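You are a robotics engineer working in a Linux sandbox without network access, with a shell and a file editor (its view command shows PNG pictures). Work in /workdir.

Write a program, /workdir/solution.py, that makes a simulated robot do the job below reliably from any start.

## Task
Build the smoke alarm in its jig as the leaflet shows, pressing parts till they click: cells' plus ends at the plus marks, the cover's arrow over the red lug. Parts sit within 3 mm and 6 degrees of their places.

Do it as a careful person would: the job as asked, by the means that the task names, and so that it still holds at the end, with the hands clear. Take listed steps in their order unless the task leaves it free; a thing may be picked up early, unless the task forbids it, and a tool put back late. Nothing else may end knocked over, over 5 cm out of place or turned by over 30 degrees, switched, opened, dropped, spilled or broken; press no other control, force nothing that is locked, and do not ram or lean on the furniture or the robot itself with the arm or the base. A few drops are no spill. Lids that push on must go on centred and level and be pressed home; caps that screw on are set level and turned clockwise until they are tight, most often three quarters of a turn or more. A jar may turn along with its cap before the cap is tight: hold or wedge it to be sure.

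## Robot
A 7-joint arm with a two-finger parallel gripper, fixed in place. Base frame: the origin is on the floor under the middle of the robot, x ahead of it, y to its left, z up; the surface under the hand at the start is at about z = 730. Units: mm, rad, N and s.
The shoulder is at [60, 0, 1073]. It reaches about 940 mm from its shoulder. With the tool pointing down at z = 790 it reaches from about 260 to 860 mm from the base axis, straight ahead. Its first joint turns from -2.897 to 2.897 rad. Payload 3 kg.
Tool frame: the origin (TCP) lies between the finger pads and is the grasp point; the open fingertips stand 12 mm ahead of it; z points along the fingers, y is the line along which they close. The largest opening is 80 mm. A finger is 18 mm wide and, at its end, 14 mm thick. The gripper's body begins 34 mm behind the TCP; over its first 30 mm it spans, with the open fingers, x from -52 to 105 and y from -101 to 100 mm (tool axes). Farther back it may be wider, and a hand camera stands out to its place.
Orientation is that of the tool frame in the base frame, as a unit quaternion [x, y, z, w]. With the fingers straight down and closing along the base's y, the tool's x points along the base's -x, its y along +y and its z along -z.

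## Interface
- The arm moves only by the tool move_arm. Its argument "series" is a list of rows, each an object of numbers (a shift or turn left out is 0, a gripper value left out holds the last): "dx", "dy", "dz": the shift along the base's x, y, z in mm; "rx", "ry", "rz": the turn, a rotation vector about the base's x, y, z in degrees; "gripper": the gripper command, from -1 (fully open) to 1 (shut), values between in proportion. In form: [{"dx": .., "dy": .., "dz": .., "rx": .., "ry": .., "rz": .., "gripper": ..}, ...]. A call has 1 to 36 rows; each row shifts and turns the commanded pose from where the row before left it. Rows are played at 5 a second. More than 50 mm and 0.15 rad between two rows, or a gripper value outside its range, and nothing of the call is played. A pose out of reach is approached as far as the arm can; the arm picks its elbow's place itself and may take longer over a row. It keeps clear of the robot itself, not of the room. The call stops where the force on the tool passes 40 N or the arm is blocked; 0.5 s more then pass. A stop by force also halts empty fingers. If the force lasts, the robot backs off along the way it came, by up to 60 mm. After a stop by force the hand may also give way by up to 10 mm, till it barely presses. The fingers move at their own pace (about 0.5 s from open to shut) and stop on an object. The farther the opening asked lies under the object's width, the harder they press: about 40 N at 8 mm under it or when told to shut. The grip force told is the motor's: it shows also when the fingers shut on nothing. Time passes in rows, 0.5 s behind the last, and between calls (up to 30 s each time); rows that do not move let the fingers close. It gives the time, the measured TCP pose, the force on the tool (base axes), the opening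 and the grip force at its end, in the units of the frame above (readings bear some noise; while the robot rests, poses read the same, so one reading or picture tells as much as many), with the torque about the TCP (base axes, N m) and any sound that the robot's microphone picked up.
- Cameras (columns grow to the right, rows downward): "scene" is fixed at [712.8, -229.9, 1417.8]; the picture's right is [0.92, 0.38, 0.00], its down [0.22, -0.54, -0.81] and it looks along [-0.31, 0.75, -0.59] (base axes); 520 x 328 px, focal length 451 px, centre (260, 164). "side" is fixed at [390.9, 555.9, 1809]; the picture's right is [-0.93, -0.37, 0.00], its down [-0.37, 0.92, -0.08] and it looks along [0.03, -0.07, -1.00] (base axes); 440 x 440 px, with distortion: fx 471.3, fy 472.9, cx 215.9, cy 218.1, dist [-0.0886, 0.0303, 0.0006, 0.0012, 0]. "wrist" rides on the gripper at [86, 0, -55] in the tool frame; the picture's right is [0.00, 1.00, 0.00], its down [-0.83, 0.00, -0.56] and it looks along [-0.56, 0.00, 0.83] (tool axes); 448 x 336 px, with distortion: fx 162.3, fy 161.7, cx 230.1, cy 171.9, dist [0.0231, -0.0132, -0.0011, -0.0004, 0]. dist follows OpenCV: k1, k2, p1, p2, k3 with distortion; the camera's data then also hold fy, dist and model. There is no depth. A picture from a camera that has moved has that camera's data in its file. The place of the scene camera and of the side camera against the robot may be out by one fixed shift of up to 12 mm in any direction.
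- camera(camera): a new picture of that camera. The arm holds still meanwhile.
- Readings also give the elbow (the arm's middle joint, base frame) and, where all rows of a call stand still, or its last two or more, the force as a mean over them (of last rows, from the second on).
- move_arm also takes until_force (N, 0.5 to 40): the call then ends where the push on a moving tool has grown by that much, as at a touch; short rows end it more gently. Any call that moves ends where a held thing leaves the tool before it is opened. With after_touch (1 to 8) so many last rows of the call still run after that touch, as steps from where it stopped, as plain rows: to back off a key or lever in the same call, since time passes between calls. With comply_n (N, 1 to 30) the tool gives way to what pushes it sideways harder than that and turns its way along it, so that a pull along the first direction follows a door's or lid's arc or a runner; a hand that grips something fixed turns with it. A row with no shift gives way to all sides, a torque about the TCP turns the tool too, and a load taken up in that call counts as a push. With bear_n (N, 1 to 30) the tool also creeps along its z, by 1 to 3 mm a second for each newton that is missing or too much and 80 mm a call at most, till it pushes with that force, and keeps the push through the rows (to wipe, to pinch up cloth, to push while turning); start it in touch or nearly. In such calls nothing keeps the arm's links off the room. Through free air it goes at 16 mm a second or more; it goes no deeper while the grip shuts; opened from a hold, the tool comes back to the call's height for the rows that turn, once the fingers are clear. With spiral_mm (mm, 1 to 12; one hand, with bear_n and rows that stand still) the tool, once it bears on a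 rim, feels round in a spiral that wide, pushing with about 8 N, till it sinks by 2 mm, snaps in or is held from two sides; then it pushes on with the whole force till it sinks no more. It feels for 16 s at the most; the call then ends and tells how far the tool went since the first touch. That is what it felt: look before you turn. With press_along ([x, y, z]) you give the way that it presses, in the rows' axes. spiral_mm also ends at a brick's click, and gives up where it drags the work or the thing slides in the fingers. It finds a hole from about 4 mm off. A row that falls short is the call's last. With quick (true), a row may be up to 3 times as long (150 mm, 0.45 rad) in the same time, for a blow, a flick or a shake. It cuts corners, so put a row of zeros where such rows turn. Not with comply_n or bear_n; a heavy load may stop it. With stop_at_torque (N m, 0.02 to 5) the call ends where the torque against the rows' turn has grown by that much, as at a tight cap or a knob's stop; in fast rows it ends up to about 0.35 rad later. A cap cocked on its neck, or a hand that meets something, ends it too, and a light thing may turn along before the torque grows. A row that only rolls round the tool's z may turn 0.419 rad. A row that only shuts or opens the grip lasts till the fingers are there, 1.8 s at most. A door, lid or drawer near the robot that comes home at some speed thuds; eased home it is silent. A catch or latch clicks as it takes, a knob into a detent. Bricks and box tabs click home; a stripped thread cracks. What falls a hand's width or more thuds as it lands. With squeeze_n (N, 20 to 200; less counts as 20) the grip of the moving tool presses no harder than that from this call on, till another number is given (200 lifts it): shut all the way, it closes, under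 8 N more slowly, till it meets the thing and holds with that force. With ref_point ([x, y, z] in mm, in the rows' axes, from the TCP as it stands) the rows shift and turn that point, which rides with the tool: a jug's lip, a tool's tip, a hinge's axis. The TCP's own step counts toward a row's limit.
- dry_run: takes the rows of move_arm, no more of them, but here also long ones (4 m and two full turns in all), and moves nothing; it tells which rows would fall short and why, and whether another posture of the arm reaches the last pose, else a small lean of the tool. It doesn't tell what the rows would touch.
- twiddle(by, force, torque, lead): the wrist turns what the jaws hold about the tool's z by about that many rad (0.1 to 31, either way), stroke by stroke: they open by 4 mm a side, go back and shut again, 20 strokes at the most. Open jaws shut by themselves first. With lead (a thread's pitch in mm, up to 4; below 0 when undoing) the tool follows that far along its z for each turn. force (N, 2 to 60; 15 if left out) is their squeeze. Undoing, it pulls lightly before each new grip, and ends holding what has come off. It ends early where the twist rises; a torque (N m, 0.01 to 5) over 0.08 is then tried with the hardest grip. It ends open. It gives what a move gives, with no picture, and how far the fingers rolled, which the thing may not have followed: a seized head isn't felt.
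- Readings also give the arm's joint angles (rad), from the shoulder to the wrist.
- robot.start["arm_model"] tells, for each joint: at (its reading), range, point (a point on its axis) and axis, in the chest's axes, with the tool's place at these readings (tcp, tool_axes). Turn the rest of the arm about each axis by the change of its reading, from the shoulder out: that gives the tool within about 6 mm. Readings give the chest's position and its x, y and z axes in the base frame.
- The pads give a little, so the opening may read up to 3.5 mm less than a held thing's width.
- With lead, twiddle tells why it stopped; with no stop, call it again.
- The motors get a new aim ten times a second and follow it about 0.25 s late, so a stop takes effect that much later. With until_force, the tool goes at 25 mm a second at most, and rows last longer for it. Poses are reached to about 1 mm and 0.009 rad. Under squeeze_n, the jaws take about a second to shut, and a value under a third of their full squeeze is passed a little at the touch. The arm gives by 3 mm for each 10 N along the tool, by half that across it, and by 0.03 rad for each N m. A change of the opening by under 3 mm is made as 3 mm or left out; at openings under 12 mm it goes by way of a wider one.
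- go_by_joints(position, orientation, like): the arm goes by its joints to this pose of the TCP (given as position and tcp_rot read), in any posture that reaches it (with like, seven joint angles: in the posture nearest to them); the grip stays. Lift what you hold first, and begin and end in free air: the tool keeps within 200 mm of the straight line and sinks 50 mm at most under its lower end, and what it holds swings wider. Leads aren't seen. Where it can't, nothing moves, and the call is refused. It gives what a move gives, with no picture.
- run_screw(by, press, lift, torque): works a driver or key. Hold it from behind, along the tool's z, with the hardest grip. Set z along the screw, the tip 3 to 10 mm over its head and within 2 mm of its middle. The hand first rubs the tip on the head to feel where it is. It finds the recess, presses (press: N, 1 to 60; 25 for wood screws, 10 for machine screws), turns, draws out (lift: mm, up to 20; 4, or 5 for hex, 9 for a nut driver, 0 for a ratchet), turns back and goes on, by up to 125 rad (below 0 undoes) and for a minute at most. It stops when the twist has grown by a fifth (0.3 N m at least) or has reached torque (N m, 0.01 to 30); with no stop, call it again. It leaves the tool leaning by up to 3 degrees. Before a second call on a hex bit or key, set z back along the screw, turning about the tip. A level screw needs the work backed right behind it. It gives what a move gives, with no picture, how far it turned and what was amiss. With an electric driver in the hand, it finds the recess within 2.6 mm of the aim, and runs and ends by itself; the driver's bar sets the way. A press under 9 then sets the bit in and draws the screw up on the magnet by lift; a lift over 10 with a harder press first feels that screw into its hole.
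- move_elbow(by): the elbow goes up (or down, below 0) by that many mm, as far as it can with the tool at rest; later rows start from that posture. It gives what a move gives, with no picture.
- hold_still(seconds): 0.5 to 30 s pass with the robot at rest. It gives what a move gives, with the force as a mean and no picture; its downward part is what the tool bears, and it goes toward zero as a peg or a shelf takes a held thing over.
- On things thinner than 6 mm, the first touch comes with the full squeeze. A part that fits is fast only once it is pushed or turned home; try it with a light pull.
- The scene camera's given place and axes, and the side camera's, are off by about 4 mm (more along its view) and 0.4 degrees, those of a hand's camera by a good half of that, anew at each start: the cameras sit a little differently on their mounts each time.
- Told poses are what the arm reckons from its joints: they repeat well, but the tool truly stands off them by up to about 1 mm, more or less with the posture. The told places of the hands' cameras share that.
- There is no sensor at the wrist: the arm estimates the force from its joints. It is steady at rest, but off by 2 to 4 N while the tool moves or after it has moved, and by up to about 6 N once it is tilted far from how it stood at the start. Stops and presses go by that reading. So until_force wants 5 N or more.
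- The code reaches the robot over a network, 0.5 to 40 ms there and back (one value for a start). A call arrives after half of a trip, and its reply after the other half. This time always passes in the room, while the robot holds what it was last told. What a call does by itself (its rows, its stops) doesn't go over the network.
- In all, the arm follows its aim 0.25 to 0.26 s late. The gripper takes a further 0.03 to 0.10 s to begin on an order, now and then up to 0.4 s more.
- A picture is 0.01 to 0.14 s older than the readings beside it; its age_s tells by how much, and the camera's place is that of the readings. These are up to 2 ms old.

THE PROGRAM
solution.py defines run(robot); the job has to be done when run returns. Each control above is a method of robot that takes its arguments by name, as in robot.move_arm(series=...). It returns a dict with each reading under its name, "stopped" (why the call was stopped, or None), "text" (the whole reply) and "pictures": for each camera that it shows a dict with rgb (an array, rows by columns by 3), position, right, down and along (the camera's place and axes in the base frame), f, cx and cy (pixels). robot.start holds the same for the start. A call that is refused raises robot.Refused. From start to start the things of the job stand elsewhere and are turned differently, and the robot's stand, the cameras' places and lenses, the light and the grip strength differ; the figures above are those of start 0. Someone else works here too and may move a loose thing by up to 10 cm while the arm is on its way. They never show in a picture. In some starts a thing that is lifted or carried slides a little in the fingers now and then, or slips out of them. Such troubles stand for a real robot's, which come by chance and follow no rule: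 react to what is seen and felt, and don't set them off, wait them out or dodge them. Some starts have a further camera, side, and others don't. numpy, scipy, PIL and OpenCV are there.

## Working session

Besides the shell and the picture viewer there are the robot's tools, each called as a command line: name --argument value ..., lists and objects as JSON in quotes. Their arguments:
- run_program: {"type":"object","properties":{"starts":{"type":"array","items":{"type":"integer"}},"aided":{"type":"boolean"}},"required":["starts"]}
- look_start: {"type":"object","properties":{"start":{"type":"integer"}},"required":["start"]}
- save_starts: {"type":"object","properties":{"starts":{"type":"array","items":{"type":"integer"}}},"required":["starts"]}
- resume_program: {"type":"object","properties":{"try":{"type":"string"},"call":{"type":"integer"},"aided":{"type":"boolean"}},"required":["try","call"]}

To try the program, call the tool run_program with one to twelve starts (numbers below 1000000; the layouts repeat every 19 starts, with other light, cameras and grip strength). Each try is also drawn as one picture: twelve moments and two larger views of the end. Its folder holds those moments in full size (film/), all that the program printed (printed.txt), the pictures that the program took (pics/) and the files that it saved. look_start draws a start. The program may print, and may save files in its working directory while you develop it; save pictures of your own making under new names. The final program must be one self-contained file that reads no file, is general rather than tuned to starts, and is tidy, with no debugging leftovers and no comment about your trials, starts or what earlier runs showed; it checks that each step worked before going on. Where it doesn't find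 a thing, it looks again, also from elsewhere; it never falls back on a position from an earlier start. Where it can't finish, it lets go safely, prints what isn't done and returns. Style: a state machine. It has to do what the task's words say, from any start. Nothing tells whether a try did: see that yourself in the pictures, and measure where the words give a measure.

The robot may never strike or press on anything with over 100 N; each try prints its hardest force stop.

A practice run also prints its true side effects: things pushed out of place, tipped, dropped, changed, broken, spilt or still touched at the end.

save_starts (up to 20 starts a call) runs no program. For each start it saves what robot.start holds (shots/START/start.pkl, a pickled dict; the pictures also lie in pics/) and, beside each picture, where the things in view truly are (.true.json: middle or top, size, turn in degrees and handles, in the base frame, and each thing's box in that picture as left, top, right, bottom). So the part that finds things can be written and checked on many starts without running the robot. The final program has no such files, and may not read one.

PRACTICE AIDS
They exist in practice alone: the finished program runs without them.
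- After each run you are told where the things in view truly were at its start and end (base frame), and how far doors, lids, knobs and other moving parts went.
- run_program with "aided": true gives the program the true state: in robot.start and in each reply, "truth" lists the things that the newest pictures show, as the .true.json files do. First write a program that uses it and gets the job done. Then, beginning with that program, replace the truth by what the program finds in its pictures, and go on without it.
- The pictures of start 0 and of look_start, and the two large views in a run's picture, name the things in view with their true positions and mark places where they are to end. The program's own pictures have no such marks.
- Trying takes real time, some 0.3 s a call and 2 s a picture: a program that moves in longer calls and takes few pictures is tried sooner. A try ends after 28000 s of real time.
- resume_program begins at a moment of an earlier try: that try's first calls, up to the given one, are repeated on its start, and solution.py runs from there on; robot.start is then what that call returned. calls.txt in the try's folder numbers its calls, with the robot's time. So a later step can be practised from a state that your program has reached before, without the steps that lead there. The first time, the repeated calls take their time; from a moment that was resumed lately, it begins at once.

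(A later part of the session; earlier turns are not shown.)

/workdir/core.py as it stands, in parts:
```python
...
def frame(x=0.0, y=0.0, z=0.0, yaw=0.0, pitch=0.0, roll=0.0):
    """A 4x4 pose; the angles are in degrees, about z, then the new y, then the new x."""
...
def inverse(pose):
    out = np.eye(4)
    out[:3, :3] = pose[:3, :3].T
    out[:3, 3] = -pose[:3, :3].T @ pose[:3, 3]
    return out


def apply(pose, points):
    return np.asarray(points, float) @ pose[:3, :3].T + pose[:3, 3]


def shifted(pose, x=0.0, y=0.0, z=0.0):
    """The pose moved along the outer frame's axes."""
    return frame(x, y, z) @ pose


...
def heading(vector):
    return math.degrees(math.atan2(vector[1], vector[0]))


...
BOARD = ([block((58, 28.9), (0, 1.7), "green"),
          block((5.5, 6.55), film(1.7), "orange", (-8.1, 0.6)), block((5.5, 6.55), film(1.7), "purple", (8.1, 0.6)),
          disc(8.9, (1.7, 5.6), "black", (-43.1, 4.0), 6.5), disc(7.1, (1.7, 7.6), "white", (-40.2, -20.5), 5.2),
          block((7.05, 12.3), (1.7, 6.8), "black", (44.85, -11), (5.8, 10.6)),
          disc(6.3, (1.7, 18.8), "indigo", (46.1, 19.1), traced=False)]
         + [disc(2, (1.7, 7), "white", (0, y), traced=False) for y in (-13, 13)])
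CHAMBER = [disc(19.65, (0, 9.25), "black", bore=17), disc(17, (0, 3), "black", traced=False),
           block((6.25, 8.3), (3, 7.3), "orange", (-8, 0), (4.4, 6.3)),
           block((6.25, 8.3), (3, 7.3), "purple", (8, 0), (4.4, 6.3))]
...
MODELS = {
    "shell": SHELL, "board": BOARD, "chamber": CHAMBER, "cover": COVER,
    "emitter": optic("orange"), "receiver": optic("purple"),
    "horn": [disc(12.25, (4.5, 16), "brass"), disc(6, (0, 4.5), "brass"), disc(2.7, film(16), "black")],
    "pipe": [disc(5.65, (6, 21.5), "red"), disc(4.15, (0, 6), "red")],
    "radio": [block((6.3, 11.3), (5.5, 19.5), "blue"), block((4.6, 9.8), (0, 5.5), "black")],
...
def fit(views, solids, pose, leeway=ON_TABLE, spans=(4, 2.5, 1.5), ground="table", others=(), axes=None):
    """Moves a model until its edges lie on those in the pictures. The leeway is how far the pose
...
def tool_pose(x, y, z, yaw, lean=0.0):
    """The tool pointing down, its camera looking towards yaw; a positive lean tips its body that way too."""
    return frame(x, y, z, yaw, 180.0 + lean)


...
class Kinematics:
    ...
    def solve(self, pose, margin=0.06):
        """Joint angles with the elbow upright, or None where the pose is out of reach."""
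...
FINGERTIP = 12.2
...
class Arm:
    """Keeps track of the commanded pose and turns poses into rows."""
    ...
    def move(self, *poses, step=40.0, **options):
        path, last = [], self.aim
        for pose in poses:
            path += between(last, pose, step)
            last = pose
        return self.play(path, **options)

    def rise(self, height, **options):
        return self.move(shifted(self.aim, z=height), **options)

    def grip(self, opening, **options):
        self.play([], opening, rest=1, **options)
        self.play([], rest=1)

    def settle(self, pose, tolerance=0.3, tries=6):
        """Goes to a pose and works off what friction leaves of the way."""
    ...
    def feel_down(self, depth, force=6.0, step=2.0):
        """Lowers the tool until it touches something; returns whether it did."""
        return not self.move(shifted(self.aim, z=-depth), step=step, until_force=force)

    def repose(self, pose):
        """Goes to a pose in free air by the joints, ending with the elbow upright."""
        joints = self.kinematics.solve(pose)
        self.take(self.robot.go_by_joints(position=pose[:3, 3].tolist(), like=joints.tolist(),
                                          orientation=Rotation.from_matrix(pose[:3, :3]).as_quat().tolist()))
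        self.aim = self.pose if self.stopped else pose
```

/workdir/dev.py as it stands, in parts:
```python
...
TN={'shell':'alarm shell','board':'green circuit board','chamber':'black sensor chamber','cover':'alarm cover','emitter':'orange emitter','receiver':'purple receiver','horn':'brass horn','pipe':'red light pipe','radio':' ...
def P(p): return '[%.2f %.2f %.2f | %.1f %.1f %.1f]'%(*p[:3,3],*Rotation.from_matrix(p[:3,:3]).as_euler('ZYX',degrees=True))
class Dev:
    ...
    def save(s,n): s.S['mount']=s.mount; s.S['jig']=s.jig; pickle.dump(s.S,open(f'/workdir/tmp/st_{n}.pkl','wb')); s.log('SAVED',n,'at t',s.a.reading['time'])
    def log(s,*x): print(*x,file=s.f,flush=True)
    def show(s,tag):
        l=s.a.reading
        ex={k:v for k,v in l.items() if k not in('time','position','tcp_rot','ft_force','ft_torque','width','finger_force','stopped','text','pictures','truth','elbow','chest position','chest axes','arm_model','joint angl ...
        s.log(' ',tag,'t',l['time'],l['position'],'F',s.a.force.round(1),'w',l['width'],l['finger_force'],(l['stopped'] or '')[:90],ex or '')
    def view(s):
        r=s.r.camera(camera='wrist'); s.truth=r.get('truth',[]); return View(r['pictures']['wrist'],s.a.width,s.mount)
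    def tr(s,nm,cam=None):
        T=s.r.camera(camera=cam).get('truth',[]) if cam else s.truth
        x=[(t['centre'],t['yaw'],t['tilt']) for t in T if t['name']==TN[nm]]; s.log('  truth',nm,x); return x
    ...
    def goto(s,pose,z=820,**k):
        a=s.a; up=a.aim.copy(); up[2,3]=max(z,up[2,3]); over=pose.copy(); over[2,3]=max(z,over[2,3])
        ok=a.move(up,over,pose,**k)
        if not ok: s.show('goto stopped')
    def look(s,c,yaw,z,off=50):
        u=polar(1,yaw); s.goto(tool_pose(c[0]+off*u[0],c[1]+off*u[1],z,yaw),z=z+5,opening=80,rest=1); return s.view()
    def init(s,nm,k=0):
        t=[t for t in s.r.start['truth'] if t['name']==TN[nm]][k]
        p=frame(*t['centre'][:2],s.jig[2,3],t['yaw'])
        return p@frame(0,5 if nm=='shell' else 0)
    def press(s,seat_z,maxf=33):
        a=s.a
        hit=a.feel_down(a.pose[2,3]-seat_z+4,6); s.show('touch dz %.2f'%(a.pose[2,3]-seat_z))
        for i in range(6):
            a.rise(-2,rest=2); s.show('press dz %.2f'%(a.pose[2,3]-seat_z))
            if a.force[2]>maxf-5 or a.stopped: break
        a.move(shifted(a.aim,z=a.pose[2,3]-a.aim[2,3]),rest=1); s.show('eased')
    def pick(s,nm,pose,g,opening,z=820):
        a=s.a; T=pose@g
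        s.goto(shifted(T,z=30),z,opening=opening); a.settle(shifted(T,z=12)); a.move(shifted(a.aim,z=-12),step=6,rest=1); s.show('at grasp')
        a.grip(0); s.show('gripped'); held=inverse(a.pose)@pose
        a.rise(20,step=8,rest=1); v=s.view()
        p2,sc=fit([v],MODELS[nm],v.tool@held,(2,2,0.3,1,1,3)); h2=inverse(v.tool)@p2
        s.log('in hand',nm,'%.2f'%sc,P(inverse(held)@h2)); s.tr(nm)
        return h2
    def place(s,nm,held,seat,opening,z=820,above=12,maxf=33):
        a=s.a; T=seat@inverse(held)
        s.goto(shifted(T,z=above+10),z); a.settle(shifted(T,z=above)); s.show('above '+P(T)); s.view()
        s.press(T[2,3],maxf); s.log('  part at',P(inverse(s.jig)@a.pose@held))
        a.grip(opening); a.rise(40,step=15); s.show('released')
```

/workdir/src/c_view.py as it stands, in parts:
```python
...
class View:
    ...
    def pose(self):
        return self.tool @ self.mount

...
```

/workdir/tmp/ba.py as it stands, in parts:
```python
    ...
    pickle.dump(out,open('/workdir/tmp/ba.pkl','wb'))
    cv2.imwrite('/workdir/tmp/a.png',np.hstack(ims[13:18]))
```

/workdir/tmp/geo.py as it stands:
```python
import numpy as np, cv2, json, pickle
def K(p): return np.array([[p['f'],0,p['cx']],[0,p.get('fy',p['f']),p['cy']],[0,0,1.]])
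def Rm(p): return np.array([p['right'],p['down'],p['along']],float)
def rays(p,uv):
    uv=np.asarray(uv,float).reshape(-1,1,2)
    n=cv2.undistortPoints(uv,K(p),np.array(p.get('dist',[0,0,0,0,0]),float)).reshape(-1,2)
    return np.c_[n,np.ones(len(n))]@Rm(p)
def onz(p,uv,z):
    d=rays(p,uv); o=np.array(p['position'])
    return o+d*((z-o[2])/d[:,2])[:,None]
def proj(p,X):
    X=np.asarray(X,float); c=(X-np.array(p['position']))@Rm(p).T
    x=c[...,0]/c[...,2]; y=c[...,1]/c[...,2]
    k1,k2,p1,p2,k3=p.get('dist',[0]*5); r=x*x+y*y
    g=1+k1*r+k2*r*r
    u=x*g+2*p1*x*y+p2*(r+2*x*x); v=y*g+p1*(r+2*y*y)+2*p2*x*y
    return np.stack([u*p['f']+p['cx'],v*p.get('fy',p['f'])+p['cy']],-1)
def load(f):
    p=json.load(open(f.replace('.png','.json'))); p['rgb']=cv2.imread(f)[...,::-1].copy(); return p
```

View /workdir/tmp/leaf.png

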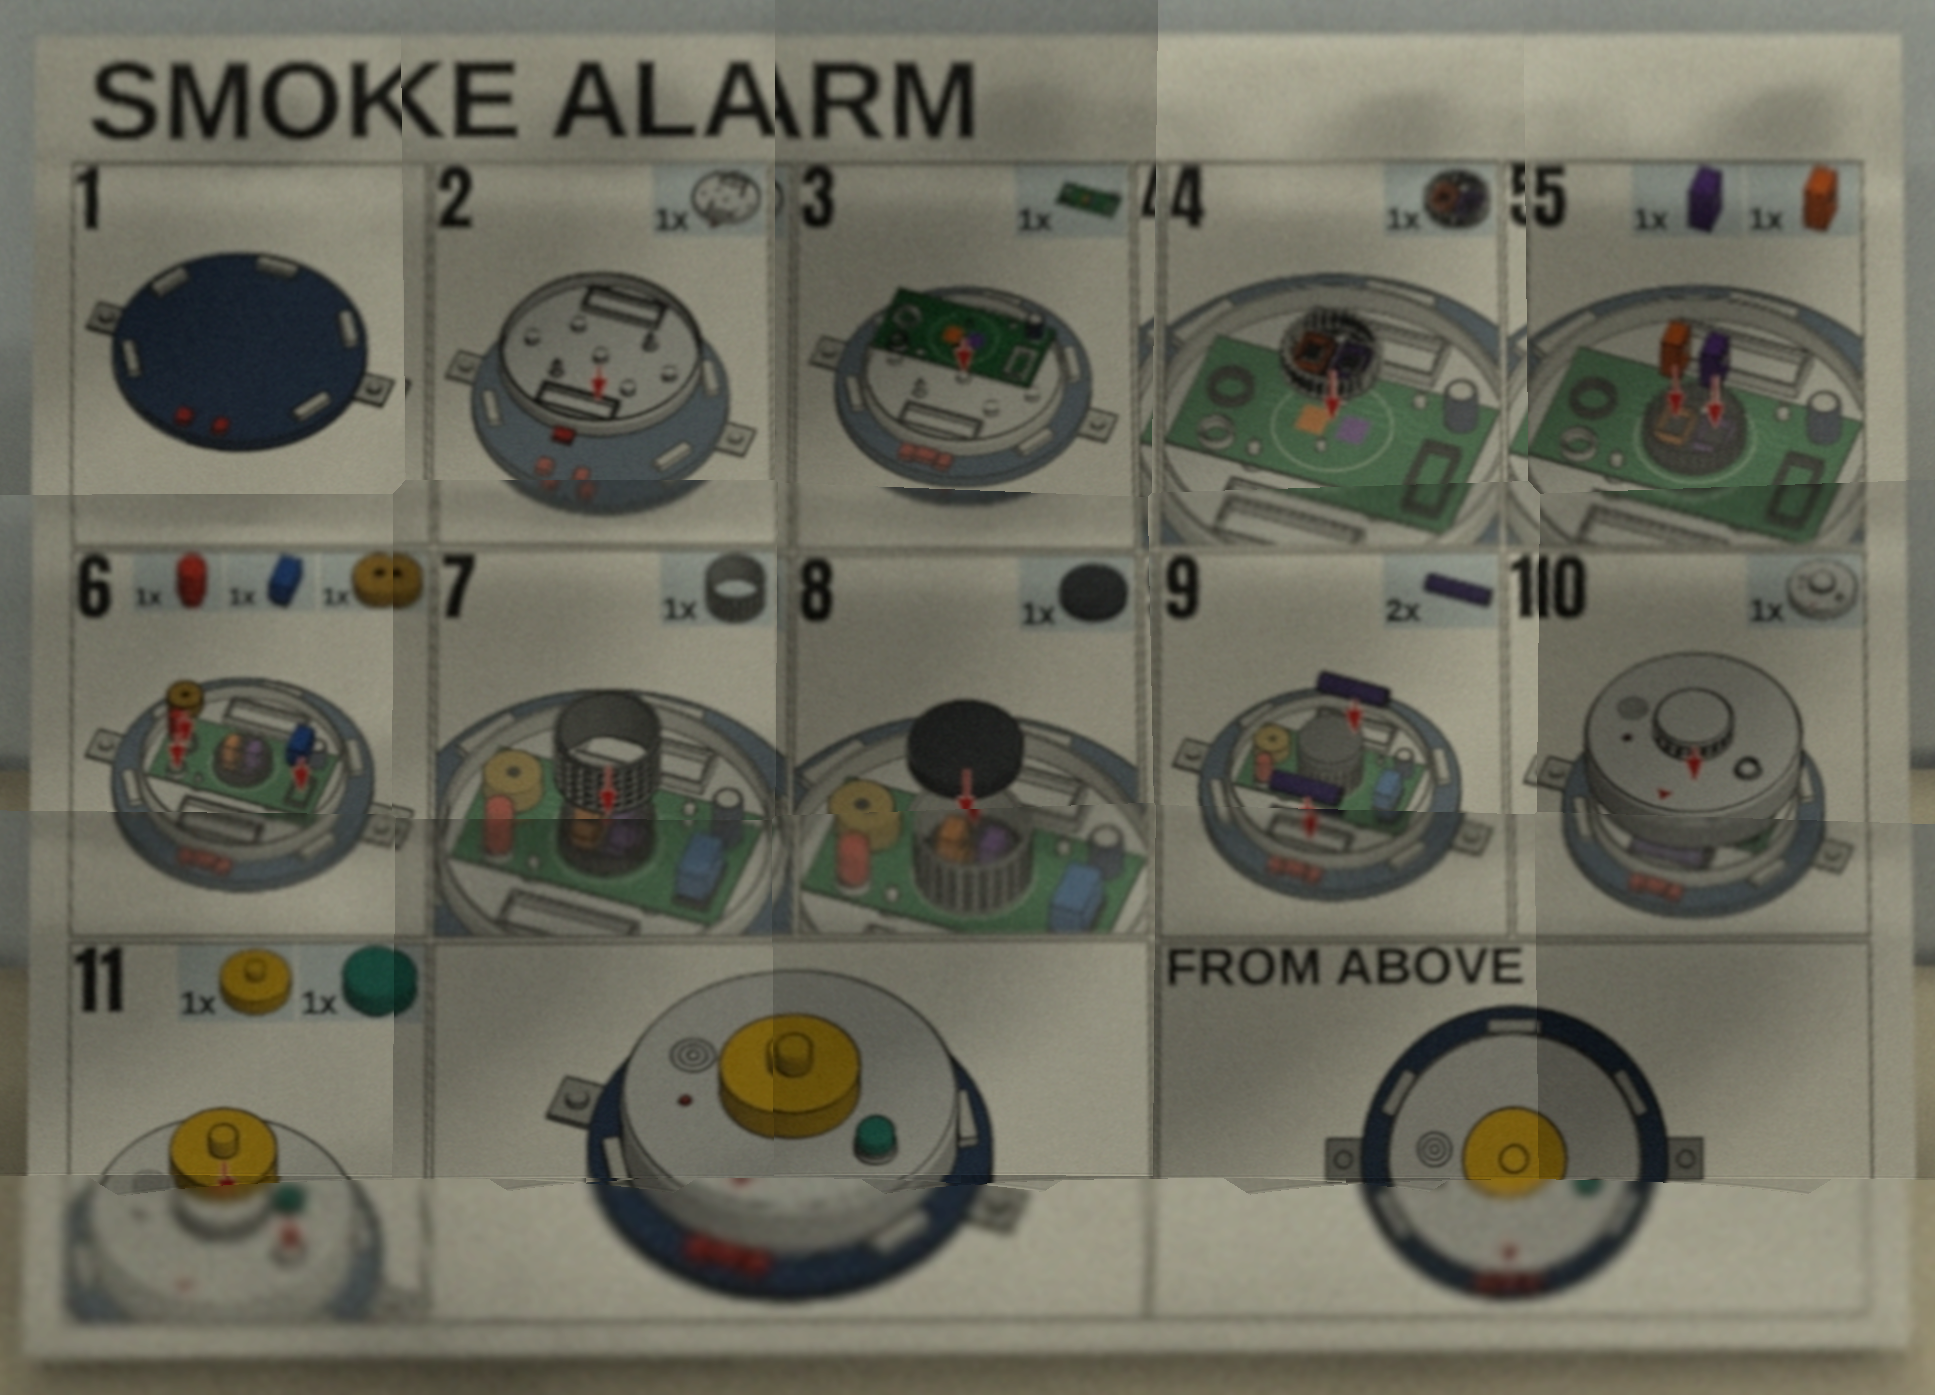

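```bash
cd /workdir && cat runs/008_start6/log.txt; ls runs/008_start6 runs/008_start6/pics; tail -12 runs/008_start6/calls.txt; python3 -c "
import pickle
S=pickle.load(open('tmp/st_board.pkl','rb'))
for t in S['truth']: print(t)
"
```

```text
calib [539.86 10.91 730.20 | -90.0 0.0 0.0] 0.8055371842518517 [-1.62  1.48 -3.22] [-0.09 -0.07  0.15]
located shell [594.48 278.74 730.43 | -85.6 0.0 0.0] 0.87
  at grasp t 39.9 [562.8, 218.3, 750.1] F [-0.3  1.4  1.1] w 13.0 0.2  
  gripped t 41.5 [562.8, 218.2, 750.1] F [-0.3  1.2  1.2] w 3.4 31.3  
in hand shell 0.86 [0.90 0.47 0.14 | -0.4 0.2 0.8]
  truth shell [([590.0, 277.0, 758.0], -86.0, 0)]
  above [503.87 -46.32 760.44 | 148.4 -0.8 -179.3] t 51.6 [504.4, -46.7, 772.6] F [-0.3 -1.5 -0.7] w 3.4 30.8  
  touch dz -0.24 t 54.0 [503.8, -46.6, 760.2] F [-1.4 -0.5  1.6] w 3.4 30.9 stopped in row 9: the force on the tool changed by as much as was asked; the commanded pos 
  press dz -0.34 t 55.1 [504.0, -46.8, 760.1] F [-2.6 -0.3  6.9] w 3.2 30.6  
  press dz -0.34 t 56.2 [504.1, -46.8, 760.1] F [-4.5 -0.1 12.8] w 3.2 31.4  
  eased t 57.1 [504.1, -46.8, 760.1] F [-1.2 -0.4  1.5] w 3.2 31.1  
  part at [0.41 0.13 9.67 | 0.0 0.1 -0.2]
  released t 59.9 [503.7, -46.5, 799.7] F [ 0.5 -1.4 -2.4] w 10.2 0.0  
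shell in jig [0.48 0.37 10.59 | 0.1 0.0 0.0] 0.8280376453970715
  truth shell [([536.0, 10.0, 748.0], -90.0, 0)]
located board [445.92 120.78 730.14 | 12.4 0.0 0.0] 0.91
  at grasp t 83.5 [487.0, 149.1, 750.5] F [ 1.4 -2.   0.5] w 23.8 0.0  
  gripped t 85.1 [487.0, 149.1, 750.5] F [ 1.5 -2.1  0.5] w 11.8 31.0  
in hand board 0.79 [0.14 -0.52 0.02 | 0.1 -0.1 0.1]
  truth board [([446.0, 121.0, 760.0], 13.0, 0)]
  above [559.66 -35.65 769.05 | 90.2 -0.1 -179.9] t 93.0 [559.9, -35.7, 781.0] F [-0.2  0.5 -0.9] w 11.8 31.4  
  touch dz -0.65 t 95.3 [560.1, -35.5, 768.4] F [-0.9 -0.5  2.3] w 11.8 30.5 stopped in row 8: the force on the tool changed by as much as was asked; the commanded pos 
  press dz -0.65 t 96.4 [560.5, -36.0, 768.4] F [-0.7  1.   6.2] w 11.8 31.5  
  press dz -0.75 t 97.5 [560.5, -35.9, 768.3] F [-1.4  1.  10.8] w 11.8 30.6  
  press dz -0.75 t 98.6 [560.6, -35.9, 768.3] F [-3.2  1.  15.9] w 11.8 31.9  
  press dz -1.25 t 99.8 [560.9, -36.3, 767.8] F [-3.7  0.7 19.5] w 11.9 30.5  
  press dz -1.55 t 100.9 [561.0, -36.6, 767.5] F [-4.5 -0.4 22.8] w 11.8 30.4  
  press dz -1.65 t 102.0 [561.1, -36.6, 767.4] F [-6.2 -0.3 27.7] w 11.9 30.7  
  eased t 102.9 [559.8, -36.1, 767.7] F [ 0.3 -0.6  0.9] w 11.8 30.5  
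  part at [1.04 0.52 16.99 | 0.2 -0.3 0.0]
  released t 105.7 [559.5, -36.0, 807.2] F [-0.6 -0.8 -1.6] w 19.8 0.1  
board in jig [-0.16 -0.43 18.19 | 0.6 0.1 -0.2] 0.7731358116696891
  truth board [([540.0, 11.0, 757.0], -89.0, 0)]
SAVED board at t 110.6
runs/008_start6:
calls.txt
film
film.png
log.txt
pics
printed.txt
solution.py

runs/008_start6/pics:
000_scene.json
000_scene.png
000_side.json
000_side.png
000_wrist.json
000_wrist.png
003_wrist.json
003_wrist.png
006_wrist.json
006_wrist.png
008_wrist.json
008_wrist.png
011_wrist.json
011_wrist.png
013_wrist.json
013_wrist.png
016_wrist.json
016_wrist.png
022_wrist.json
022_wrist.png
024_wrist.json
024_wrist.png
036_wrist.json
036_wrist.png
047_wrist.json
047_wrist.png
057_wrist.json
057_wrist.png
060_wrist.json
060_wrist.png
062_wrist.json
062_wrist.png
065_wrist.json
065_wrist.png
080_wrist.json
080_wrist.png
086_wrist.json
086_wrist.png
102_wrist.json
102_wrist.png
104_wrist.json
104_wrist.png
76 98.6 s move_arm
77 99.8 s move_arm
78 100.9 s move_arm
79 102.0 s move_arm
80 102.9 s move_arm
81 103.8 s move_arm
82 104.6 s move_arm
83 105.7 s move_arm
84 107.0 s move_arm
85 107.0 s camera
86 110.6 s move_arm
87 110.6 s camera
{'name': 'alarm shell', 'centre': [590.0, 278.0, 738.0], 'size': [140.0, 150.0, 16.0], 'yaw': -85.0, 'tilt': 0, 'foot_top_z': [730.0, 746.0]}
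{'name': 'green circuit board', 'centre': [446.0, 120.0, 739.0], 'size': [116.0, 58.0, 19.0], 'yaw': 12.0, 'tilt': 0, 'foot_top_z': [730.0, 749.0]}
{'name': 'insect screen', 'centre': [646.0, 130.0, 743.0], 'size': [44.0, 44.0, 27.0], 'yaw': -18.0, 'tilt': 0, 'foot_top_z': [730.0, 757.0]}
{'name': 'black sensor chamber', 'centre': [399.0, 199.0, 735.0], 'size': [40.0, 40.0, 10.0], 'yaw': 179.0, 'tilt': 0, 'foot_top_z': [730.0, 740.0]}
{'name': 'orange emitter', 'centre': [434.0, 20.0, 734.0], 'size': [8.0, 12.0, 19.0], 'yaw': 110.0, 'tilt': 90, 'foot_top_z': [730.0, 738.0]}
{'name': 'purple receiver', 'centre': [356.0, -153.0, 734.0], 'size': [8.0, 12.0, 19.0], 'yaw': -97.0, 'tilt': 90, 'foot_top_z': [730.0, 738.0]}
{'name': 'brass horn', 'centre': [343.0, 122.0, 738.0], 'size': [25.0, 25.0, 16.0], 'yaw': -16.0, 'tilt': 0, 'foot_top_z': [730.0, 746.0]}
{'name': 'blue radio module', 'centre': [655.0, -54.0, 736.0], 'size': [13.0, 23.0, 20.0], 'yaw': 13.0, 'tilt': 90, 'foot_top_z': [730.0, 743.0]}
{'name': 'red light pipe', 'centre': [463.0, -90.0, 736.0], 'size': [12.0, 12.0, 22.0], 'yaw': -108.0, 'tilt': 90, 'foot_top_z': [730.0, 742.0]}
{'name': 'grey chamber lid', 'centre': [373.0, -21.0, 736.0], 'size': [44.0, 44.0, 12.0], 'yaw': 65.0, 'tilt': 0, 'foot_top_z': [730.0, 742.0]}
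{'name': 'purple cell', 'centre': [371.0, 336.0, 737.0], 'size': [50.0, 14.0, 14.0], 'yaw': 80.0, 'tilt': 0, 'foot_top_z': [730.0, 744.0]}
{'name': 'purple cell', 'centre': [445.0, 250.0, 740.0], 'size': [50.0, 14.0, 14.0], 'yaw': -89.0, 'tilt': 0, 'foot_top_z': [733.0, 747.0]}
{'name': 'alarm cover', 'centre': [539.0, -232.0, 752.0], 'size': [147.0, 147.0, 44.0], 'yaw': 33.0, 'tilt': 0, 'foot_top_z': [730.0, 773.0]}
{'name': 'teal test button', 'centre': [504.0, -105.0, 736.0], 'size': [17.0, 17.0, 13.0], 'yaw': -160.0, 'tilt': 0, 'foot_top_z': [730.0, 743.0]}
{'name': 'yellow dust cap', 'centre': [376.0, -330.0, 744.0], 'size': [59.0, 59.0, 28.0], 'yaw': -172.0, 'tilt': 0, 'foot_top_z': [730.0, 758.0]}
{'name': 'leaflet', 'centre': [789.0, 10.0, 863.0], 'size': [420.0, 193.0, 265.0], 'yaw': -90.0, 'tilt': 0, 'foot_top_z': [730.0, 995.0]}
```

```bash
cd /workdir && python3 - <<'E'
s=open('dev.py').read()
s=s.replace("t=[t for t in s.r.start['truth'] if t['name']==TN[nm]][k]","t=[t for t in s.S.get('truth',s.r.start.get('truth')) if t['name']==TN[nm]][k]")
s+='''
    def loc(s,nm,yaws,z,off=50,lee=(5,5,.5,0,0,20),p=None):
        if p is None: p=s.init(nm)
        V=[s.look(p[:3,3],y,z,off) for y in yaws]
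        q,sc=fit(V,MODELS[nm],p,lee); s.log('located',nm,P(q),'%.2f'%sc); s.tr(nm); return q
    def poke(s,T,maxf=36):
        a=s.a
        s.goto(shifted(T,z=10),T[2,3]+30,opening=0); s.press(T[2,3],maxf); a.rise(30,step=15)
_take=Arm.take
def take(self,reading):
    _take(self,reading)
    t=reading['text']
    for l in t.split('\\n'):
        if any(k in l.lower() for k in('click','sound','heard','thud','snap')):
            open('sounds.txt','a').write('%s %s\\n'%(reading['time'],l[:300]))
Arm.take=take
'''
s=s.replace("for i in range(6):\n            a.rise(-2","for i in range(9):\n            a.rise(-2")
open('dev.py','w').write(s)
E
cat > solution.py <<'E'
import sys; sys.path.insert(0,'/workdir')
from dev import *
def run(robot):
    d=Dev(robot,'/workdir/tmp/st_board.pkl'); a=d.a
    d.log(robot.start['text'])
    b=d.S['board']
    d.poke(b@tool_pose(0,0,1.7+FINGERTIP,90),38)
    d.log(a.reading['text'])
    V=[d.look(d.jig[:3,3],y,805,20) for y in(-90,0)]; b,sc=fit(V,BOARD,b,(3,3,2,2,2,5),ground='white'); d.log('board in jig',P(inverse(d.jig)@b),sc); d.tr('board')
    d.S['board']=b
    p=d.loc('chamber',(0,90),775,30)
    h=d.pick('chamber',p,tool_pose(0,0,1.5+FINGERTIP,180),52)
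    d.place('chamber',h,b@frame(z=1.7),46,z=800,maxf=38)
    V=[d.look(d.jig[:3,3],y,795,30) for y in(-90,0)]; c,sc=fit(V,CHAMBER,b@frame(z=1.7),(3,3,2,2,2,5),ground='green'); d.log('chamber in jig',P(inverse(d.jig)@c),sc); d.tr('chamber')
    d.S['chamber']=c; d.save('chamber')
E
```

```text
(no output)
```

resume_program --try "008_start6" --call 87 --aided true

```text
start 6: the program ran to its end; ended at 184 s after 55 calls; force stops 0; side effects: none; picture: runs/009_start6/film.png
truly, at the start (base frame, mm): alarm shell middle [590.0, 278.0, 738.0], turned -85.0 degrees; green circuit board middle [446.0, 120.0, 739.0], turned 12.0 degrees; insect screen middle [646.0, 130.0, 743.0], turned -18.0 degrees; black sensor chamber middle [399.0, 199.0, 735.0], turned 179.0 degrees; orange emitter middle [434.0, 20.0, 734.0], turned 110.0 degrees; purple receiver middle [356.0, -153.0, 734.0], turned -97.0 degrees; brass horn middle [343.0, 122.0, 738.0], turned -16.0 degrees; blue radio module middle [655.0, -54.0, 736.0], turned 13.0 degrees; red light pipe middle [463.0, -90.0, 736.0], turned -108.0 degrees; grey chamber lid middle [373.0, -21.0, 736.0], turned 65.0 degrees; purple cell middle [371.0, 336.0, 737.0], turned 80.0 degrees; purple cell middle [445.0, 250.0, 740.0], turned -89.0 degrees; alarm cover middle [539.0, -232.0, 752.0], turned 33.0 degrees; teal test button middle [504.0, -105.0, 736.0], turned -160.0 degrees; yellow dust cap middle [376.0, -330.0, 744.0], turned -172.0 degrees; leaflet middle [789.0, 10.0, 863.0], turned -90.0 degrees
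truly, at the end (base frame, mm): alarm shell middle [535.0, 11.0, 748.0], turned -90.0 degrees; green circuit board middle [540.0, 11.0, 757.0], turned -89.0 degrees; insect screen middle [646.0, 130.0, 743.0], turned -18.0 degrees; black sensor chamber middle [540.0, 11.0, 755.0], turned -89.0 degrees; orange emitter middle [434.0, 20.0, 734.0], turned 110.0 degrees; purple receiver middle [356.0, -153.0, 734.0], turned -97.0 degrees; brass horn middle [343.0, 122.0, 738.0], turned -16.0 degrees; blue radio module middle [655.0, -54.0, 736.0], turned 13.0 degrees; red light pipe middle [463.0, -90.0, 736.0], turned -108.0 degrees; grey chamber lid middle [373.0, -21.0, 736.0], turned 65.0 degrees; purple cell middle [371.0, 336.0, 737.0], turned 80.0 degrees; purple cell middle [445.0, 250.0, 740.0], turned -89.0 degrees; alarm cover middle [539.0, -232.0, 752.0], turned 33.0 degrees; teal test button middle [504.0, -105.0, 736.0], turned -160.0 degrees; yellow dust cap middle [376.0, -330.0, 744.0], turned -172.0 degrees; leaflet middle [789.0, 10.0, 863.0], turned -90.0 degrees
```

```bash
cd /workdir && D=$(ls -d runs/* | tail -1); cat $D/log.txt; cat $D/sounds.txt; ls $D/pics | grep png
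```

```text
taken
  touch dz -0.29 t 114.3 [539.2, 10.9, 762.0] F [-0.1 -0.2  1. ] w 0.0 19.6 stopped in row 8: the force on the tool changed by as much as was asked; the commanded pos 
  press dz -0.39 t 115.4 [539.2, 10.9, 761.9] F [-1.3 -0.4  6. ] w 0.0 19.2  
  press dz -0.49 t 116.5 [539.3, 10.9, 761.8] F [-3.1 -0.3 11.6] w 0.0 19.2  
  press dz -0.49 t 117.6 [539.4, 10.9, 761.8] F [-4.7 -0.2 17.1] w 0.0 19.2  
  press dz -0.59 t 118.8 [539.5, 10.9, 761.7] F [-6.4 -0.2 22.7] w 0.0 19.3  
  press dz -0.69 t 119.9 [539.7, 10.9, 761.6] F [-8.2 -0.2 27.9] w 0.0 19.2  
  press dz -0.69 t 121.0 [539.9, 11.1, 761.6] F [-9.9 -0.1 33.5] w 0.0 19.2  
  eased t 121.9 [539.3, 10.7, 761.9] F [-1.2 -0.1  4.5] w 0.0 18.9  
time: 122.8
position: [539.5, 11.1, 791.4]
tcp_rot: [-0.004, 1.0, 0.0, 0.002]
ft_force: [-1.8, -0.7, -1.5]
ft_torque: [0.01, -0.04, 0.01]
width: 0.0
finger_force: 19.5
joint angles: [-0.649, 0.466, 0.576, 2.41, -0.661, 0.407, 0.49]
elbow: [249.9, -87.1, 1324.0]
joints allow a turn about the tool's z of: [2.793, -4.363]
chest position: [-0.0, -0.3, 1073.0]
chest axes: [[1.0, 0.0, 0.0], [0.0, 1.0, 0.0], [0.0, 0.0, 1.0]]
board in jig [-0.01 0.13 18.08 | 0.6 0.1 -0.3] 0.7726592037346292
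  truth board [([540.0, 10.0, 757.0], -89.0, 0)]
located chamber [398.39 199.71 730.59 | 179.0 0.0 0.0] 0.75
  truth chamber [([399.0, 199.0, 735.0], 179.0, 0)]
  at grasp t 147.6 [398.7, 199.4, 744.5] F [-2.7 -1.   1.5] w 52.0 0.0  
  gripped t 149.8 [398.7, 199.3, 744.5] F [-2.7 -1.   1.5] w 38.8 30.8  
in hand chamber 0.75 [-0.45 0.56 0.05 | -0.5 0.5 0.1]
  truth chamber [([398.0, 199.0, 755.0], 179.0, 0)]
  above [539.94 10.87 763.85 | -89.0 -0.9 179.4] t 159.3 [539.7, 10.9, 775.2] F [-0.6 -1.9  1.2] w 38.8 31.4  
  touch dz 1.75 t 161.2 [540.0, 10.9, 765.6] F [-1.5 -0.9  0.5] w 38.8 31.4 stopped in row 7: the force on the tool changed by as much as was asked; the commanded pos 
  press dz 1.55 t 162.4 [540.1, 11.0, 765.4] F [-2.4 -0.9  5.4] w 38.8 31.0  
  press dz 1.45 t 163.5 [540.0, 10.8, 765.3] F [-1.6 -0.7 10.8] w 38.8 30.7  
  press dz 0.25 t 164.6 [539.9, 10.8, 764.1] F [-3.  -0.1 14.5] w 38.8 31.1  {'heard': 'snap'}
  press dz 0.15 t 165.7 [540.1, 10.8, 764.0] F [-6.5 -1.3 20.6] w 38.8 31.1  
  press dz -0.05 t 166.9 [540.2, 10.8, 763.8] F [-5.5 -0.7 24.9] w 38.8 31.2  
  press dz -1.15 t 168.0 [540.3, 10.9, 762.7] F [-5.5 -1.  24.7] w 38.8 31.1  
  press dz -1.65 t 169.1 [540.3, 10.9, 762.2] F [-6.7 -1.6 29.1] w 38.8 30.8  
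  press dz -1.75 t 170.2 [540.4, 10.9, 762.1] F [-8.7 -2.1 35.6] w 38.8 31.2  
  eased t 171.1 [540.0, 10.9, 762.5] F [-1.  -0.3  1. ] w 38.8 31.0  
  part at [-0.02 0.15 18.43 | 0.7 0.1 -0.4]
  released t 174.2 [539.2, 10.5, 801.1] F [-0.7 -1.1 -0.4] w 45.8 0.1  
chamber in jig [-0.98 -0.29 20.17 | 0.7 0.2 -0.3] 0.7262125671455916
  truth chamber [([540.0, 11.0, 755.0], -89.0, 0)]
SAVED chamber at t 184.1
164.6 heard: snap
105_wrist.png
119_wrist.png
122_wrist.png
124_wrist.png
126_wrist.png
141_wrist.png
149_wrist.png
166_wrist.png
169_wrist.png
```

```bash
cd /workdir
cat >> dev.py <<'E'
LY={'emitter':(3.95,18.5),'receiver':(3.95,18.5),'pipe':(5.65,21.5),'radio':(6.3,19.5)}
def lying(nm,x,y,z,yaw): return frame(x,y,z+LY[nm][0],yaw,90)@frame(z=-LY[nm][1]/2)
def loc_lying(d,nm,yaws,c=None):
    p=d.init(nm) if c is None else c; V=[d.look(p[:3,3],y,775,45) for y in yaws]; t=d.tr(nm)[0]; R=[]
    for y in range(0,360,90):
        q,sc=fit(V,MODELS[nm],lying(nm,*t[0][:2],d.jig[2,3],t[1]+y),(3,3,.3,0,0,15)); R.append((sc,y,q))
    d.log('lying',nm,[(round(r[0],2),r[1]) for r in R]); return max(R,key=lambda r:r[0])[2]
def stand(d,nm,p,spot,Y,l1=50,l2=-33,corner=12.5,opening=24):
    a=d.a; top=heading(p[:3,2]); z0=d.jig[2,3]; L=math.radians(abs(l1))
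    c=apply(p,[0,0,corner+12*math.sin(L)-9*math.cos(L)])
    T=tool_pose(c[0],c[1],z0+12.2*math.cos(L)+9*math.sin(L)+0.8,top+(0 if l1>0 else 180),l1)
    d.log('pick',P(T),a.kinematics.solve(T) is not None)
    H=tool_pose(c[0],c[1],840,top+(0 if l1>0 else 180)); a.move(shifted(a.aim,z=840-a.aim[2,3]),opening=opening); a.repose(H); d.show('reposed')
    a.move(shifted(T,z=60),shifted(T,z=15)); a.settle(shifted(T,z=10)); a.move(shifted(a.aim,z=-10),step=4,rest=1); d.show('at grasp'); d.view()
    a.grip(0); d.show('gripped'); held=inverse(a.pose)@p
    a.rise(30,step=10,rest=1); v=d.view(); d.tr(nm)
    p2,sc=fit([v],MODELS[nm],v.tool@held,(1,1,1,5,5,5)); d.log('in hand %.2f'%sc,P(inverse(held)@inverse(v.tool)@p2))
    U=tool_pose(*spot,0,Y,l2); q=U@held; low=min(apply(q,[(sx*LY[nm][0],0,0) for sx in(-1,1)])[:,2])
    U=shifted(U,spot[0]-q[0,3],spot[1]-q[1,3],z0-low); d.log('put',P(U),a.kinematics.solve(U) is not None)
    a.rise(50); a.move(tool_pose(*U[:2,3],840,Y),shifted(U,z=60),shifted(U,z=6),rest=1); d.show('over'); d.view(); d.tr(nm)
    a.feel_down(8,5,1.0); d.show('down %.2f'%(a.pose[2,3]-U[2,3])); d.tr(nm,'wrist')
    a.grip(opening+6); d.tr(nm,'wrist'); q=a.pose@held
    a.move(a.aim@frame(z=-25),step=8); a.rise(50); a.move(tool_pose(*spot,830,Y)); d.tr(nm,'wrist')
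    return frame(q[0,3],q[1,3],z0,heading(q[:3,1])-90)
E
cat > solution.py <<'E'
import sys; sys.path.insert(0,'/workdir')
from dev import *
def run(robot):
    d=Dev(robot,'/workdir/tmp/st_chamber.pkl'); a=d.a
    p=loc_lying(d,'emitter',(90,180))
    q=stand(d,'emitter',p,(560,270),200)
    V=[d.look(q[:3,3],y,770,45) for y in(200,110,20,-70)]
    q,sc=fit(V,MODELS['emitter'],q,(6,6,.3,0,0,15)); d.log('standing',P(q),sc); d.tr('emitter')
    d.S['emitter']=q; d.save('stand')
E
tail -1 runs/009_start6/calls.txt
```

```text
142 184.1 s camera
```

resume_program --try "009_start6" --call 142 --aided true

```text
start 6: the program ran to its end; ended at 238 s after 35 calls; force stops 1, the hardest at 51 N; side effects: none; picture: runs/010_start6/film.png
truly, at the start (base frame, mm): alarm shell middle [590.0, 278.0, 738.0], turned -85.0 degrees; green circuit board middle [446.0, 120.0, 739.0], turned 12.0 degrees; insect screen middle [646.0, 130.0, 743.0], turned -18.0 degrees; black sensor chamber middle [399.0, 199.0, 735.0], turned 179.0 degrees; orange emitter middle [434.0, 20.0, 734.0], turned 110.0 degrees; purple receiver middle [356.0, -153.0, 734.0], turned -97.0 degrees; brass horn middle [343.0, 122.0, 738.0], turned -16.0 degrees; blue radio module middle [655.0, -54.0, 736.0], turned 13.0 degrees; red light pipe middle [463.0, -90.0, 736.0], turned -108.0 degrees; grey chamber lid middle [373.0, -21.0, 736.0], turned 65.0 degrees; purple cell middle [371.0, 336.0, 737.0], turned 80.0 degrees; purple cell middle [445.0, 250.0, 740.0], turned -89.0 degrees; alarm cover middle [539.0, -232.0, 752.0], turned 33.0 degrees; teal test button middle [504.0, -105.0, 736.0], turned -160.0 degrees; yellow dust cap middle [376.0, -330.0, 744.0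], turned -172.0 degrees; leaflet middle [789.0, 10.0, 863.0], turned -90.0 degrees
truly, at the end (base frame, mm): alarm shell middle [535.0, 11.0, 748.0], turned -90.0 degrees; green circuit board middle [540.0, 11.0, 757.0], turned -89.0 degrees; insect screen middle [646.0, 130.0, 743.0], turned -18.0 degrees; black sensor chamber middle [540.0, 11.0, 755.0], turned -89.0 degrees; orange emitter middle [434.0, 20.0, 734.0], turned 110.0 degrees; purple receiver middle [356.0, -153.0, 734.0], turned -97.0 degrees; brass horn middle [343.0, 122.0, 738.0], turned -16.0 degrees; blue radio module middle [655.0, -54.0, 736.0], turned 13.0 degrees; red light pipe middle [463.0, -90.0, 736.0], turned -108.0 degrees; grey chamber lid middle [373.0, -21.0, 736.0], turned 65.0 degrees; purple cell middle [371.0, 336.0, 737.0], turned 80.0 degrees; purple cell middle [445.0, 250.0, 740.0], turned -89.0 degrees; alarm cover middle [539.0, -232.0, 752.0], turned 33.0 degrees; teal test button middle [504.0, -105.0, 736.0], turned -160.0 degrees; yellow dust cap middle [376.0, -330.0, 744.0], turned -172.0 degrees; leaflet middle [789.0, 10.0, 863.0], turned -90.0 degrees
```

```bash
cd /workdir && cat > sh.py <<'E'
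import sys,glob,cv2,numpy as np
# usage: sh.py run idx,idx,... [x0 y0 x1 y1 scale]
D=sorted(glob.glob('/workdir/runs/*'))[-1] if sys.argv[1]=='-' else glob.glob('/workdir/runs/%s*'%sys.argv[1])[0]
fs=sorted(glob.glob(D+'/pics/*_wrist.png'),key=lambda f:int(f.split('/')[-1].split('_')[0]))
sel=[fs[int(i)] for i in sys.argv[2].split(',')] if sys.argv[2]!='all' else fs
x0,y0,x1,y1,s=[int(x) for x in sys.argv[3:8]] if len(sys.argv)>3 else (0,0,448,336,1)
ims=[]
for f in sel:
    im=cv2.resize(cv2.imread(f)[y0:y1,x0:x1],None,fx=s,fy=s,interpolation=cv2.INTER_CUBIC)
    cv2.putText(im,f.split('/')[-1][:-10],(3,14),0,.5,(0,0,255),1); ims.append(im)
n=max(1,min(len(ims),1500//ims[0].shape[1]))
while len(ims)%n: ims.append(0*ims[0])
cv2.imwrite('/workdir/tmp/a.png',np.vstack([np.hstack(ims[i:i+n]) for i in range(0,len(ims),n)]))
E
D=$(ls -d runs/* | tail -1); cat $D/log.txt; python3 sh.py - all 150 100 310 260 2
```

```text
  truth emitter [([434.0, 20.0, 734.0], 110.0, 90)]
lying emitter [(0.57, 0), (0.38, 90), (0.86, 180), (0.43, 270)]
pick [435.91 14.42 745.74 | 110.4 -50.0 -180.0] True
  reposed t 199.4 [436.1, 14.8, 839.9] F [-1.3 -1.1 -0.7] w 23.6 0.0  
  at grasp t 203.8 [436.3, 13.9, 759.6] F [-2.1 -1.7  0.5] w 23.6 0.4 stopped in row 4: the force on the tool passed its limit at 51 N (the readings are from af 
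  gripped t 205.5 [437.3, 14.0, 759.4] F [-2.  -2.   0.8] w 0.0 24.3  
  truth emitter [([434.0, 20.0, 734.0], 110.0, 90)]
in hand 0.00 [0.00 0.00 -0.00 | 0.0 0.0 0.0]
put [582.34 276.51 750.21 | 20.0 33.0 180.0] True
  over t 218.0 [580.7, 277.0, 754.9] F [-2.2 -1.7  2. ] w 0.0 24.0  
  truth emitter [([434.0, 20.0, 734.0], 110.0, 90)]
  down -3.11 t 220.1 [581.3, 276.7, 747.1] F [-1.2 -2.2  3. ] w 0.0 23.7  
  truth emitter [([434.0, 20.0, 734.0], 110.0, 90)]
  truth emitter [([434.0, 20.0, 734.0], 110.0, 90)]
  truth emitter [([434.0, 20.0, 734.0], 110.0, 90)]
standing [558.39 270.89 730.20 | -160.1 0.0 0.0] 0.021563198264106204
  truth emitter [([434.0, 20.0, 734.0], 110.0, 90)]
SAVED stand at t 238.2
```

View /workdir/tmp/a.png

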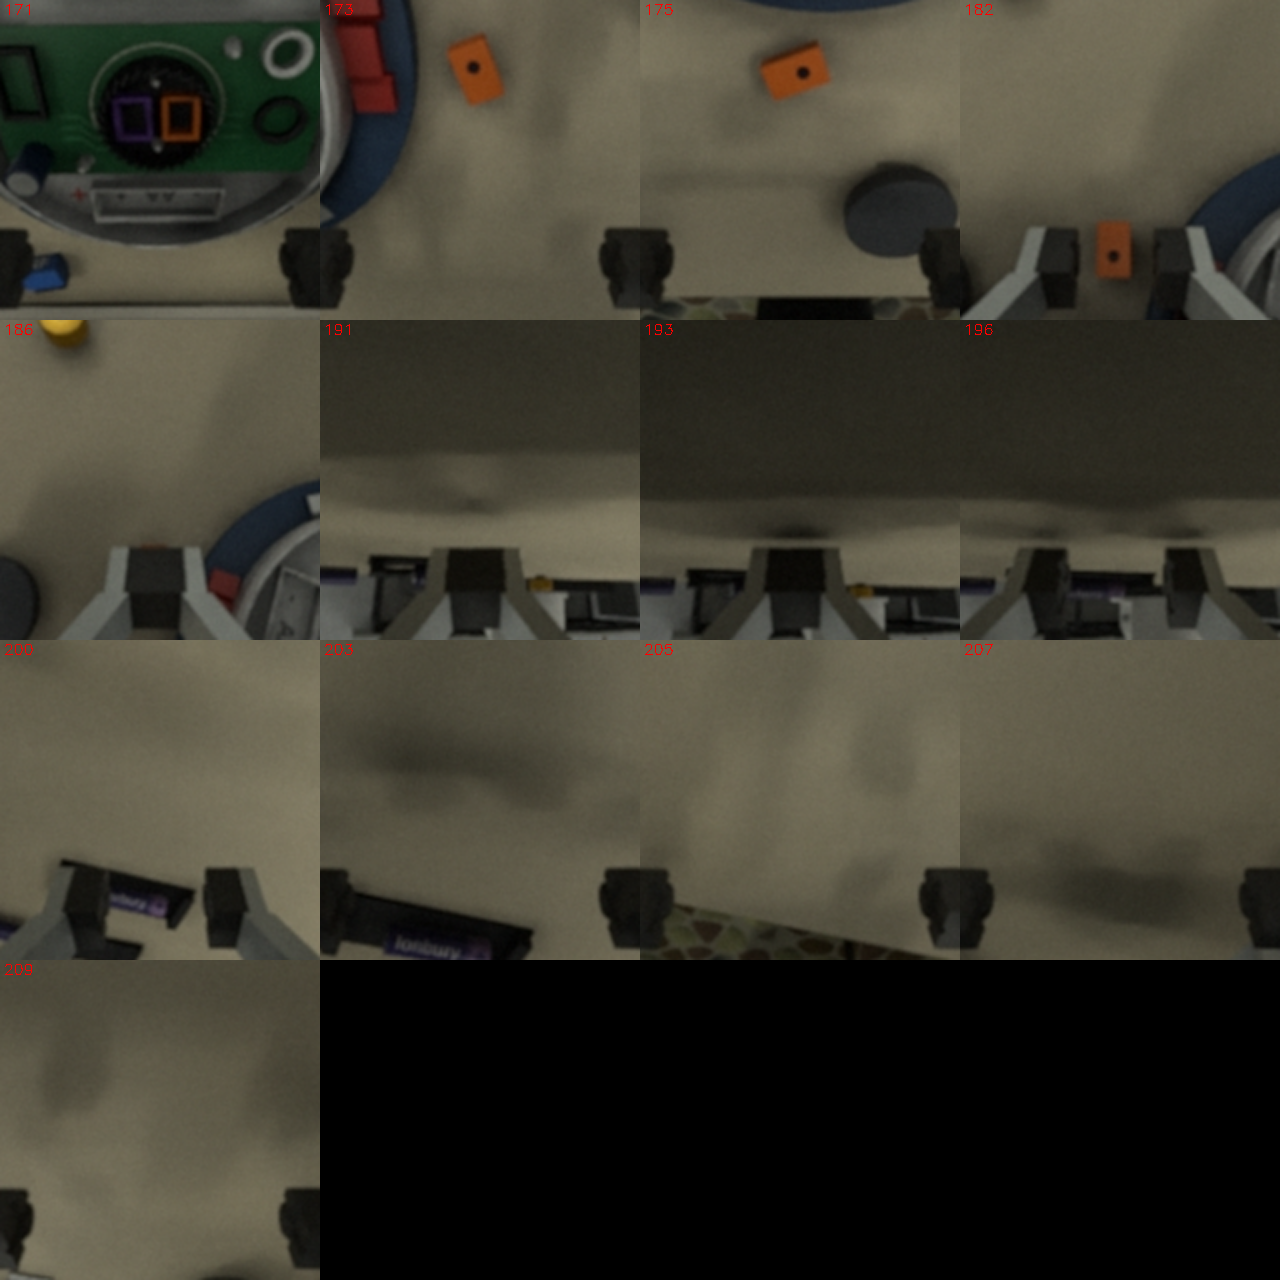

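```bash
cd /workdir && cat tmp/truth.py; cat tmp/ortho.py; python3 - <<'E'
import json,numpy as np,glob
from core import *
for s in range(19):
    fs=glob.glob(f'shots/{s}/pics/*.true.json')
    T={}
    for f in fs:
        j=json.load(open(f)); j=j if isinstance(j,list) else j.get('things',j)
        for t in j: T[(t['name'],tuple(t['centre']))]=t
    L=[t for t in T.values() if t['name']=='leaflet'][0]
    print(s,L['centre'],L['yaw'],L['size'],len(T),sorted(set(k[0] for k in T)) if s==0 else '')
E
cat shots/0/pics/000_side.true.json | head -c 600
```

```text
import json,glob,collections,pickle
T={}
for n in range(19):
    th=[]
    for f in glob.glob(f'shots/{n}/pics/*.true.json'):
        for t in json.load(open(f))['things']:
            if not any(u['name']==t['name'] and u['centre']==t['centre'] for u in th): th.append(t)
    T[n]=th
names=sorted({t['name'] for n in T for t in T[n]})
for nm in names:
    print(nm)
    for n in T:
        for t in T[n]:
            if t['name']==nm: print('  ',n,[int(x) for x in t['centre']],[int(x) for x in t['size']],int(t['yaw']),t['tilt'],[int(x) for x in t['foot_top_z']],{k:v for k,v in t.items() if k not in('name','centre','size','yaw','tilt','foot_top_z','box')} or '')
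for n in range(19):
    d=pickle.load(open(f'shots/{n}/start.pkl','rb'))
    print(n,d['position'],d['tcp_rot'],list(d['pictures']),d['pictures']['wrist']['f'],d['pictures']['wrist']['rgb'].shape, d['chest position'])
import sys; sys.path.insert(0,'/workdir/tmp')
from geo import *
from scipy.spatial.transform import Rotation as Rot
def data(n): return pickle.load(open(f'/workdir/runs/007_start{n}/close.pkl','rb'))
def ortho(p,c,yaw,z,half,n,step=10,gain=1.4):
    g=np.linspace(-half,half,n); U,V=np.meshgrid(g,-g); a=np.radians(yaw)
    X=np.stack([c[0]+U*np.cos(a)-V*np.sin(a),c[1]+U*np.sin(a)+V*np.cos(a),z+0*U],-1)
    uv=proj(p,X).astype(np.float32)
    im=np.clip(cv2.remap(p['rgb'],uv[...,0],uv[...,1],cv2.INTER_CUBIC)[...,::-1]*gain,0,255).astype(np.uint8).copy()
    s=(n-1)/2/half
    if step:
      for u in range(-200,200,step):
        for v in range(-200,200,step): cv2.circle(im,(int(round((u+half)*s)),int(round((half-v)*s))),2 if u==0 or v==0 else 1,(255,255,0),-1)
    return im
def steep(D,nm):
    L=[d for d in D if d[0]==nm]
    return sorted(L,key=lambda d:np.linalg.norm(np.array(d[2]['position'][:2])-d[3]['centre'][:2]))
if __name__=='__main__':
    D=data(0); D6=data(6)
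    t=[]
    for DD,nm,z,half,yaw in((D,'jig',740,105,-45),(D,'alarm shell',736,85,None),(D6,'green circuit board',733,65,None),(D,'alarm cover',760,80,None)):
        d=steep(DD,nm)[1]; t.append(ortho(d[2],d[3]['centre'],d[3].get('yaw',yaw),z,half,850))
    cv2.imwrite('/workdir/tmp/a.png',np.vstack([np.hstack(t[:2]),np.hstack(t[2:])]))
0 [621.0, 706.0, 863.0] -45.0 [420.0, 193.0, 265.0] 16 ['alarm cover', 'alarm shell', 'black sensor chamber', 'blue radio module', 'brass horn', 'green circuit board', 'grey chamber lid', 'insect screen', 'leaflet', 'orange emitter', 'purple cell', 'purple receiver', 'red light pipe', 'teal test button', 'yellow dust cap']
{"time_s": 0.0, "things": [{"name": "alarm shell", "centre": [305.0, 734.0, 738.0], "size": [140.0, 150.0, 16.0], "yaw": -50.0, "tilt": 0, "foot_top_z": [730.0, 746.0], "box": [192, 310, 259, 374]}, {"name": "green circuit board", "centre": [236.0, 602.0, 751.0], "size": [116.0, 58.0, 19.0], "yaw": -32.0, "tilt": 11, "foot_top_z": [730.0, 772.0], "box": [251, 271, 303, 328]}, {"name": "insect screen", "centre": [418.0, 370.0, 743.0], "size": [44.0, 44.0, 27.0], "yaw": -153.0, "tilt": 0, "foot_top_z": [730.0, 757.0], "box": [229, 162, 246, 183]}, {"name": "black sensor chamber", "centre": [418.Traceback (most recent call last):
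  File "<stdin>", line 9, in <module>
IndexError: list index out of range
```

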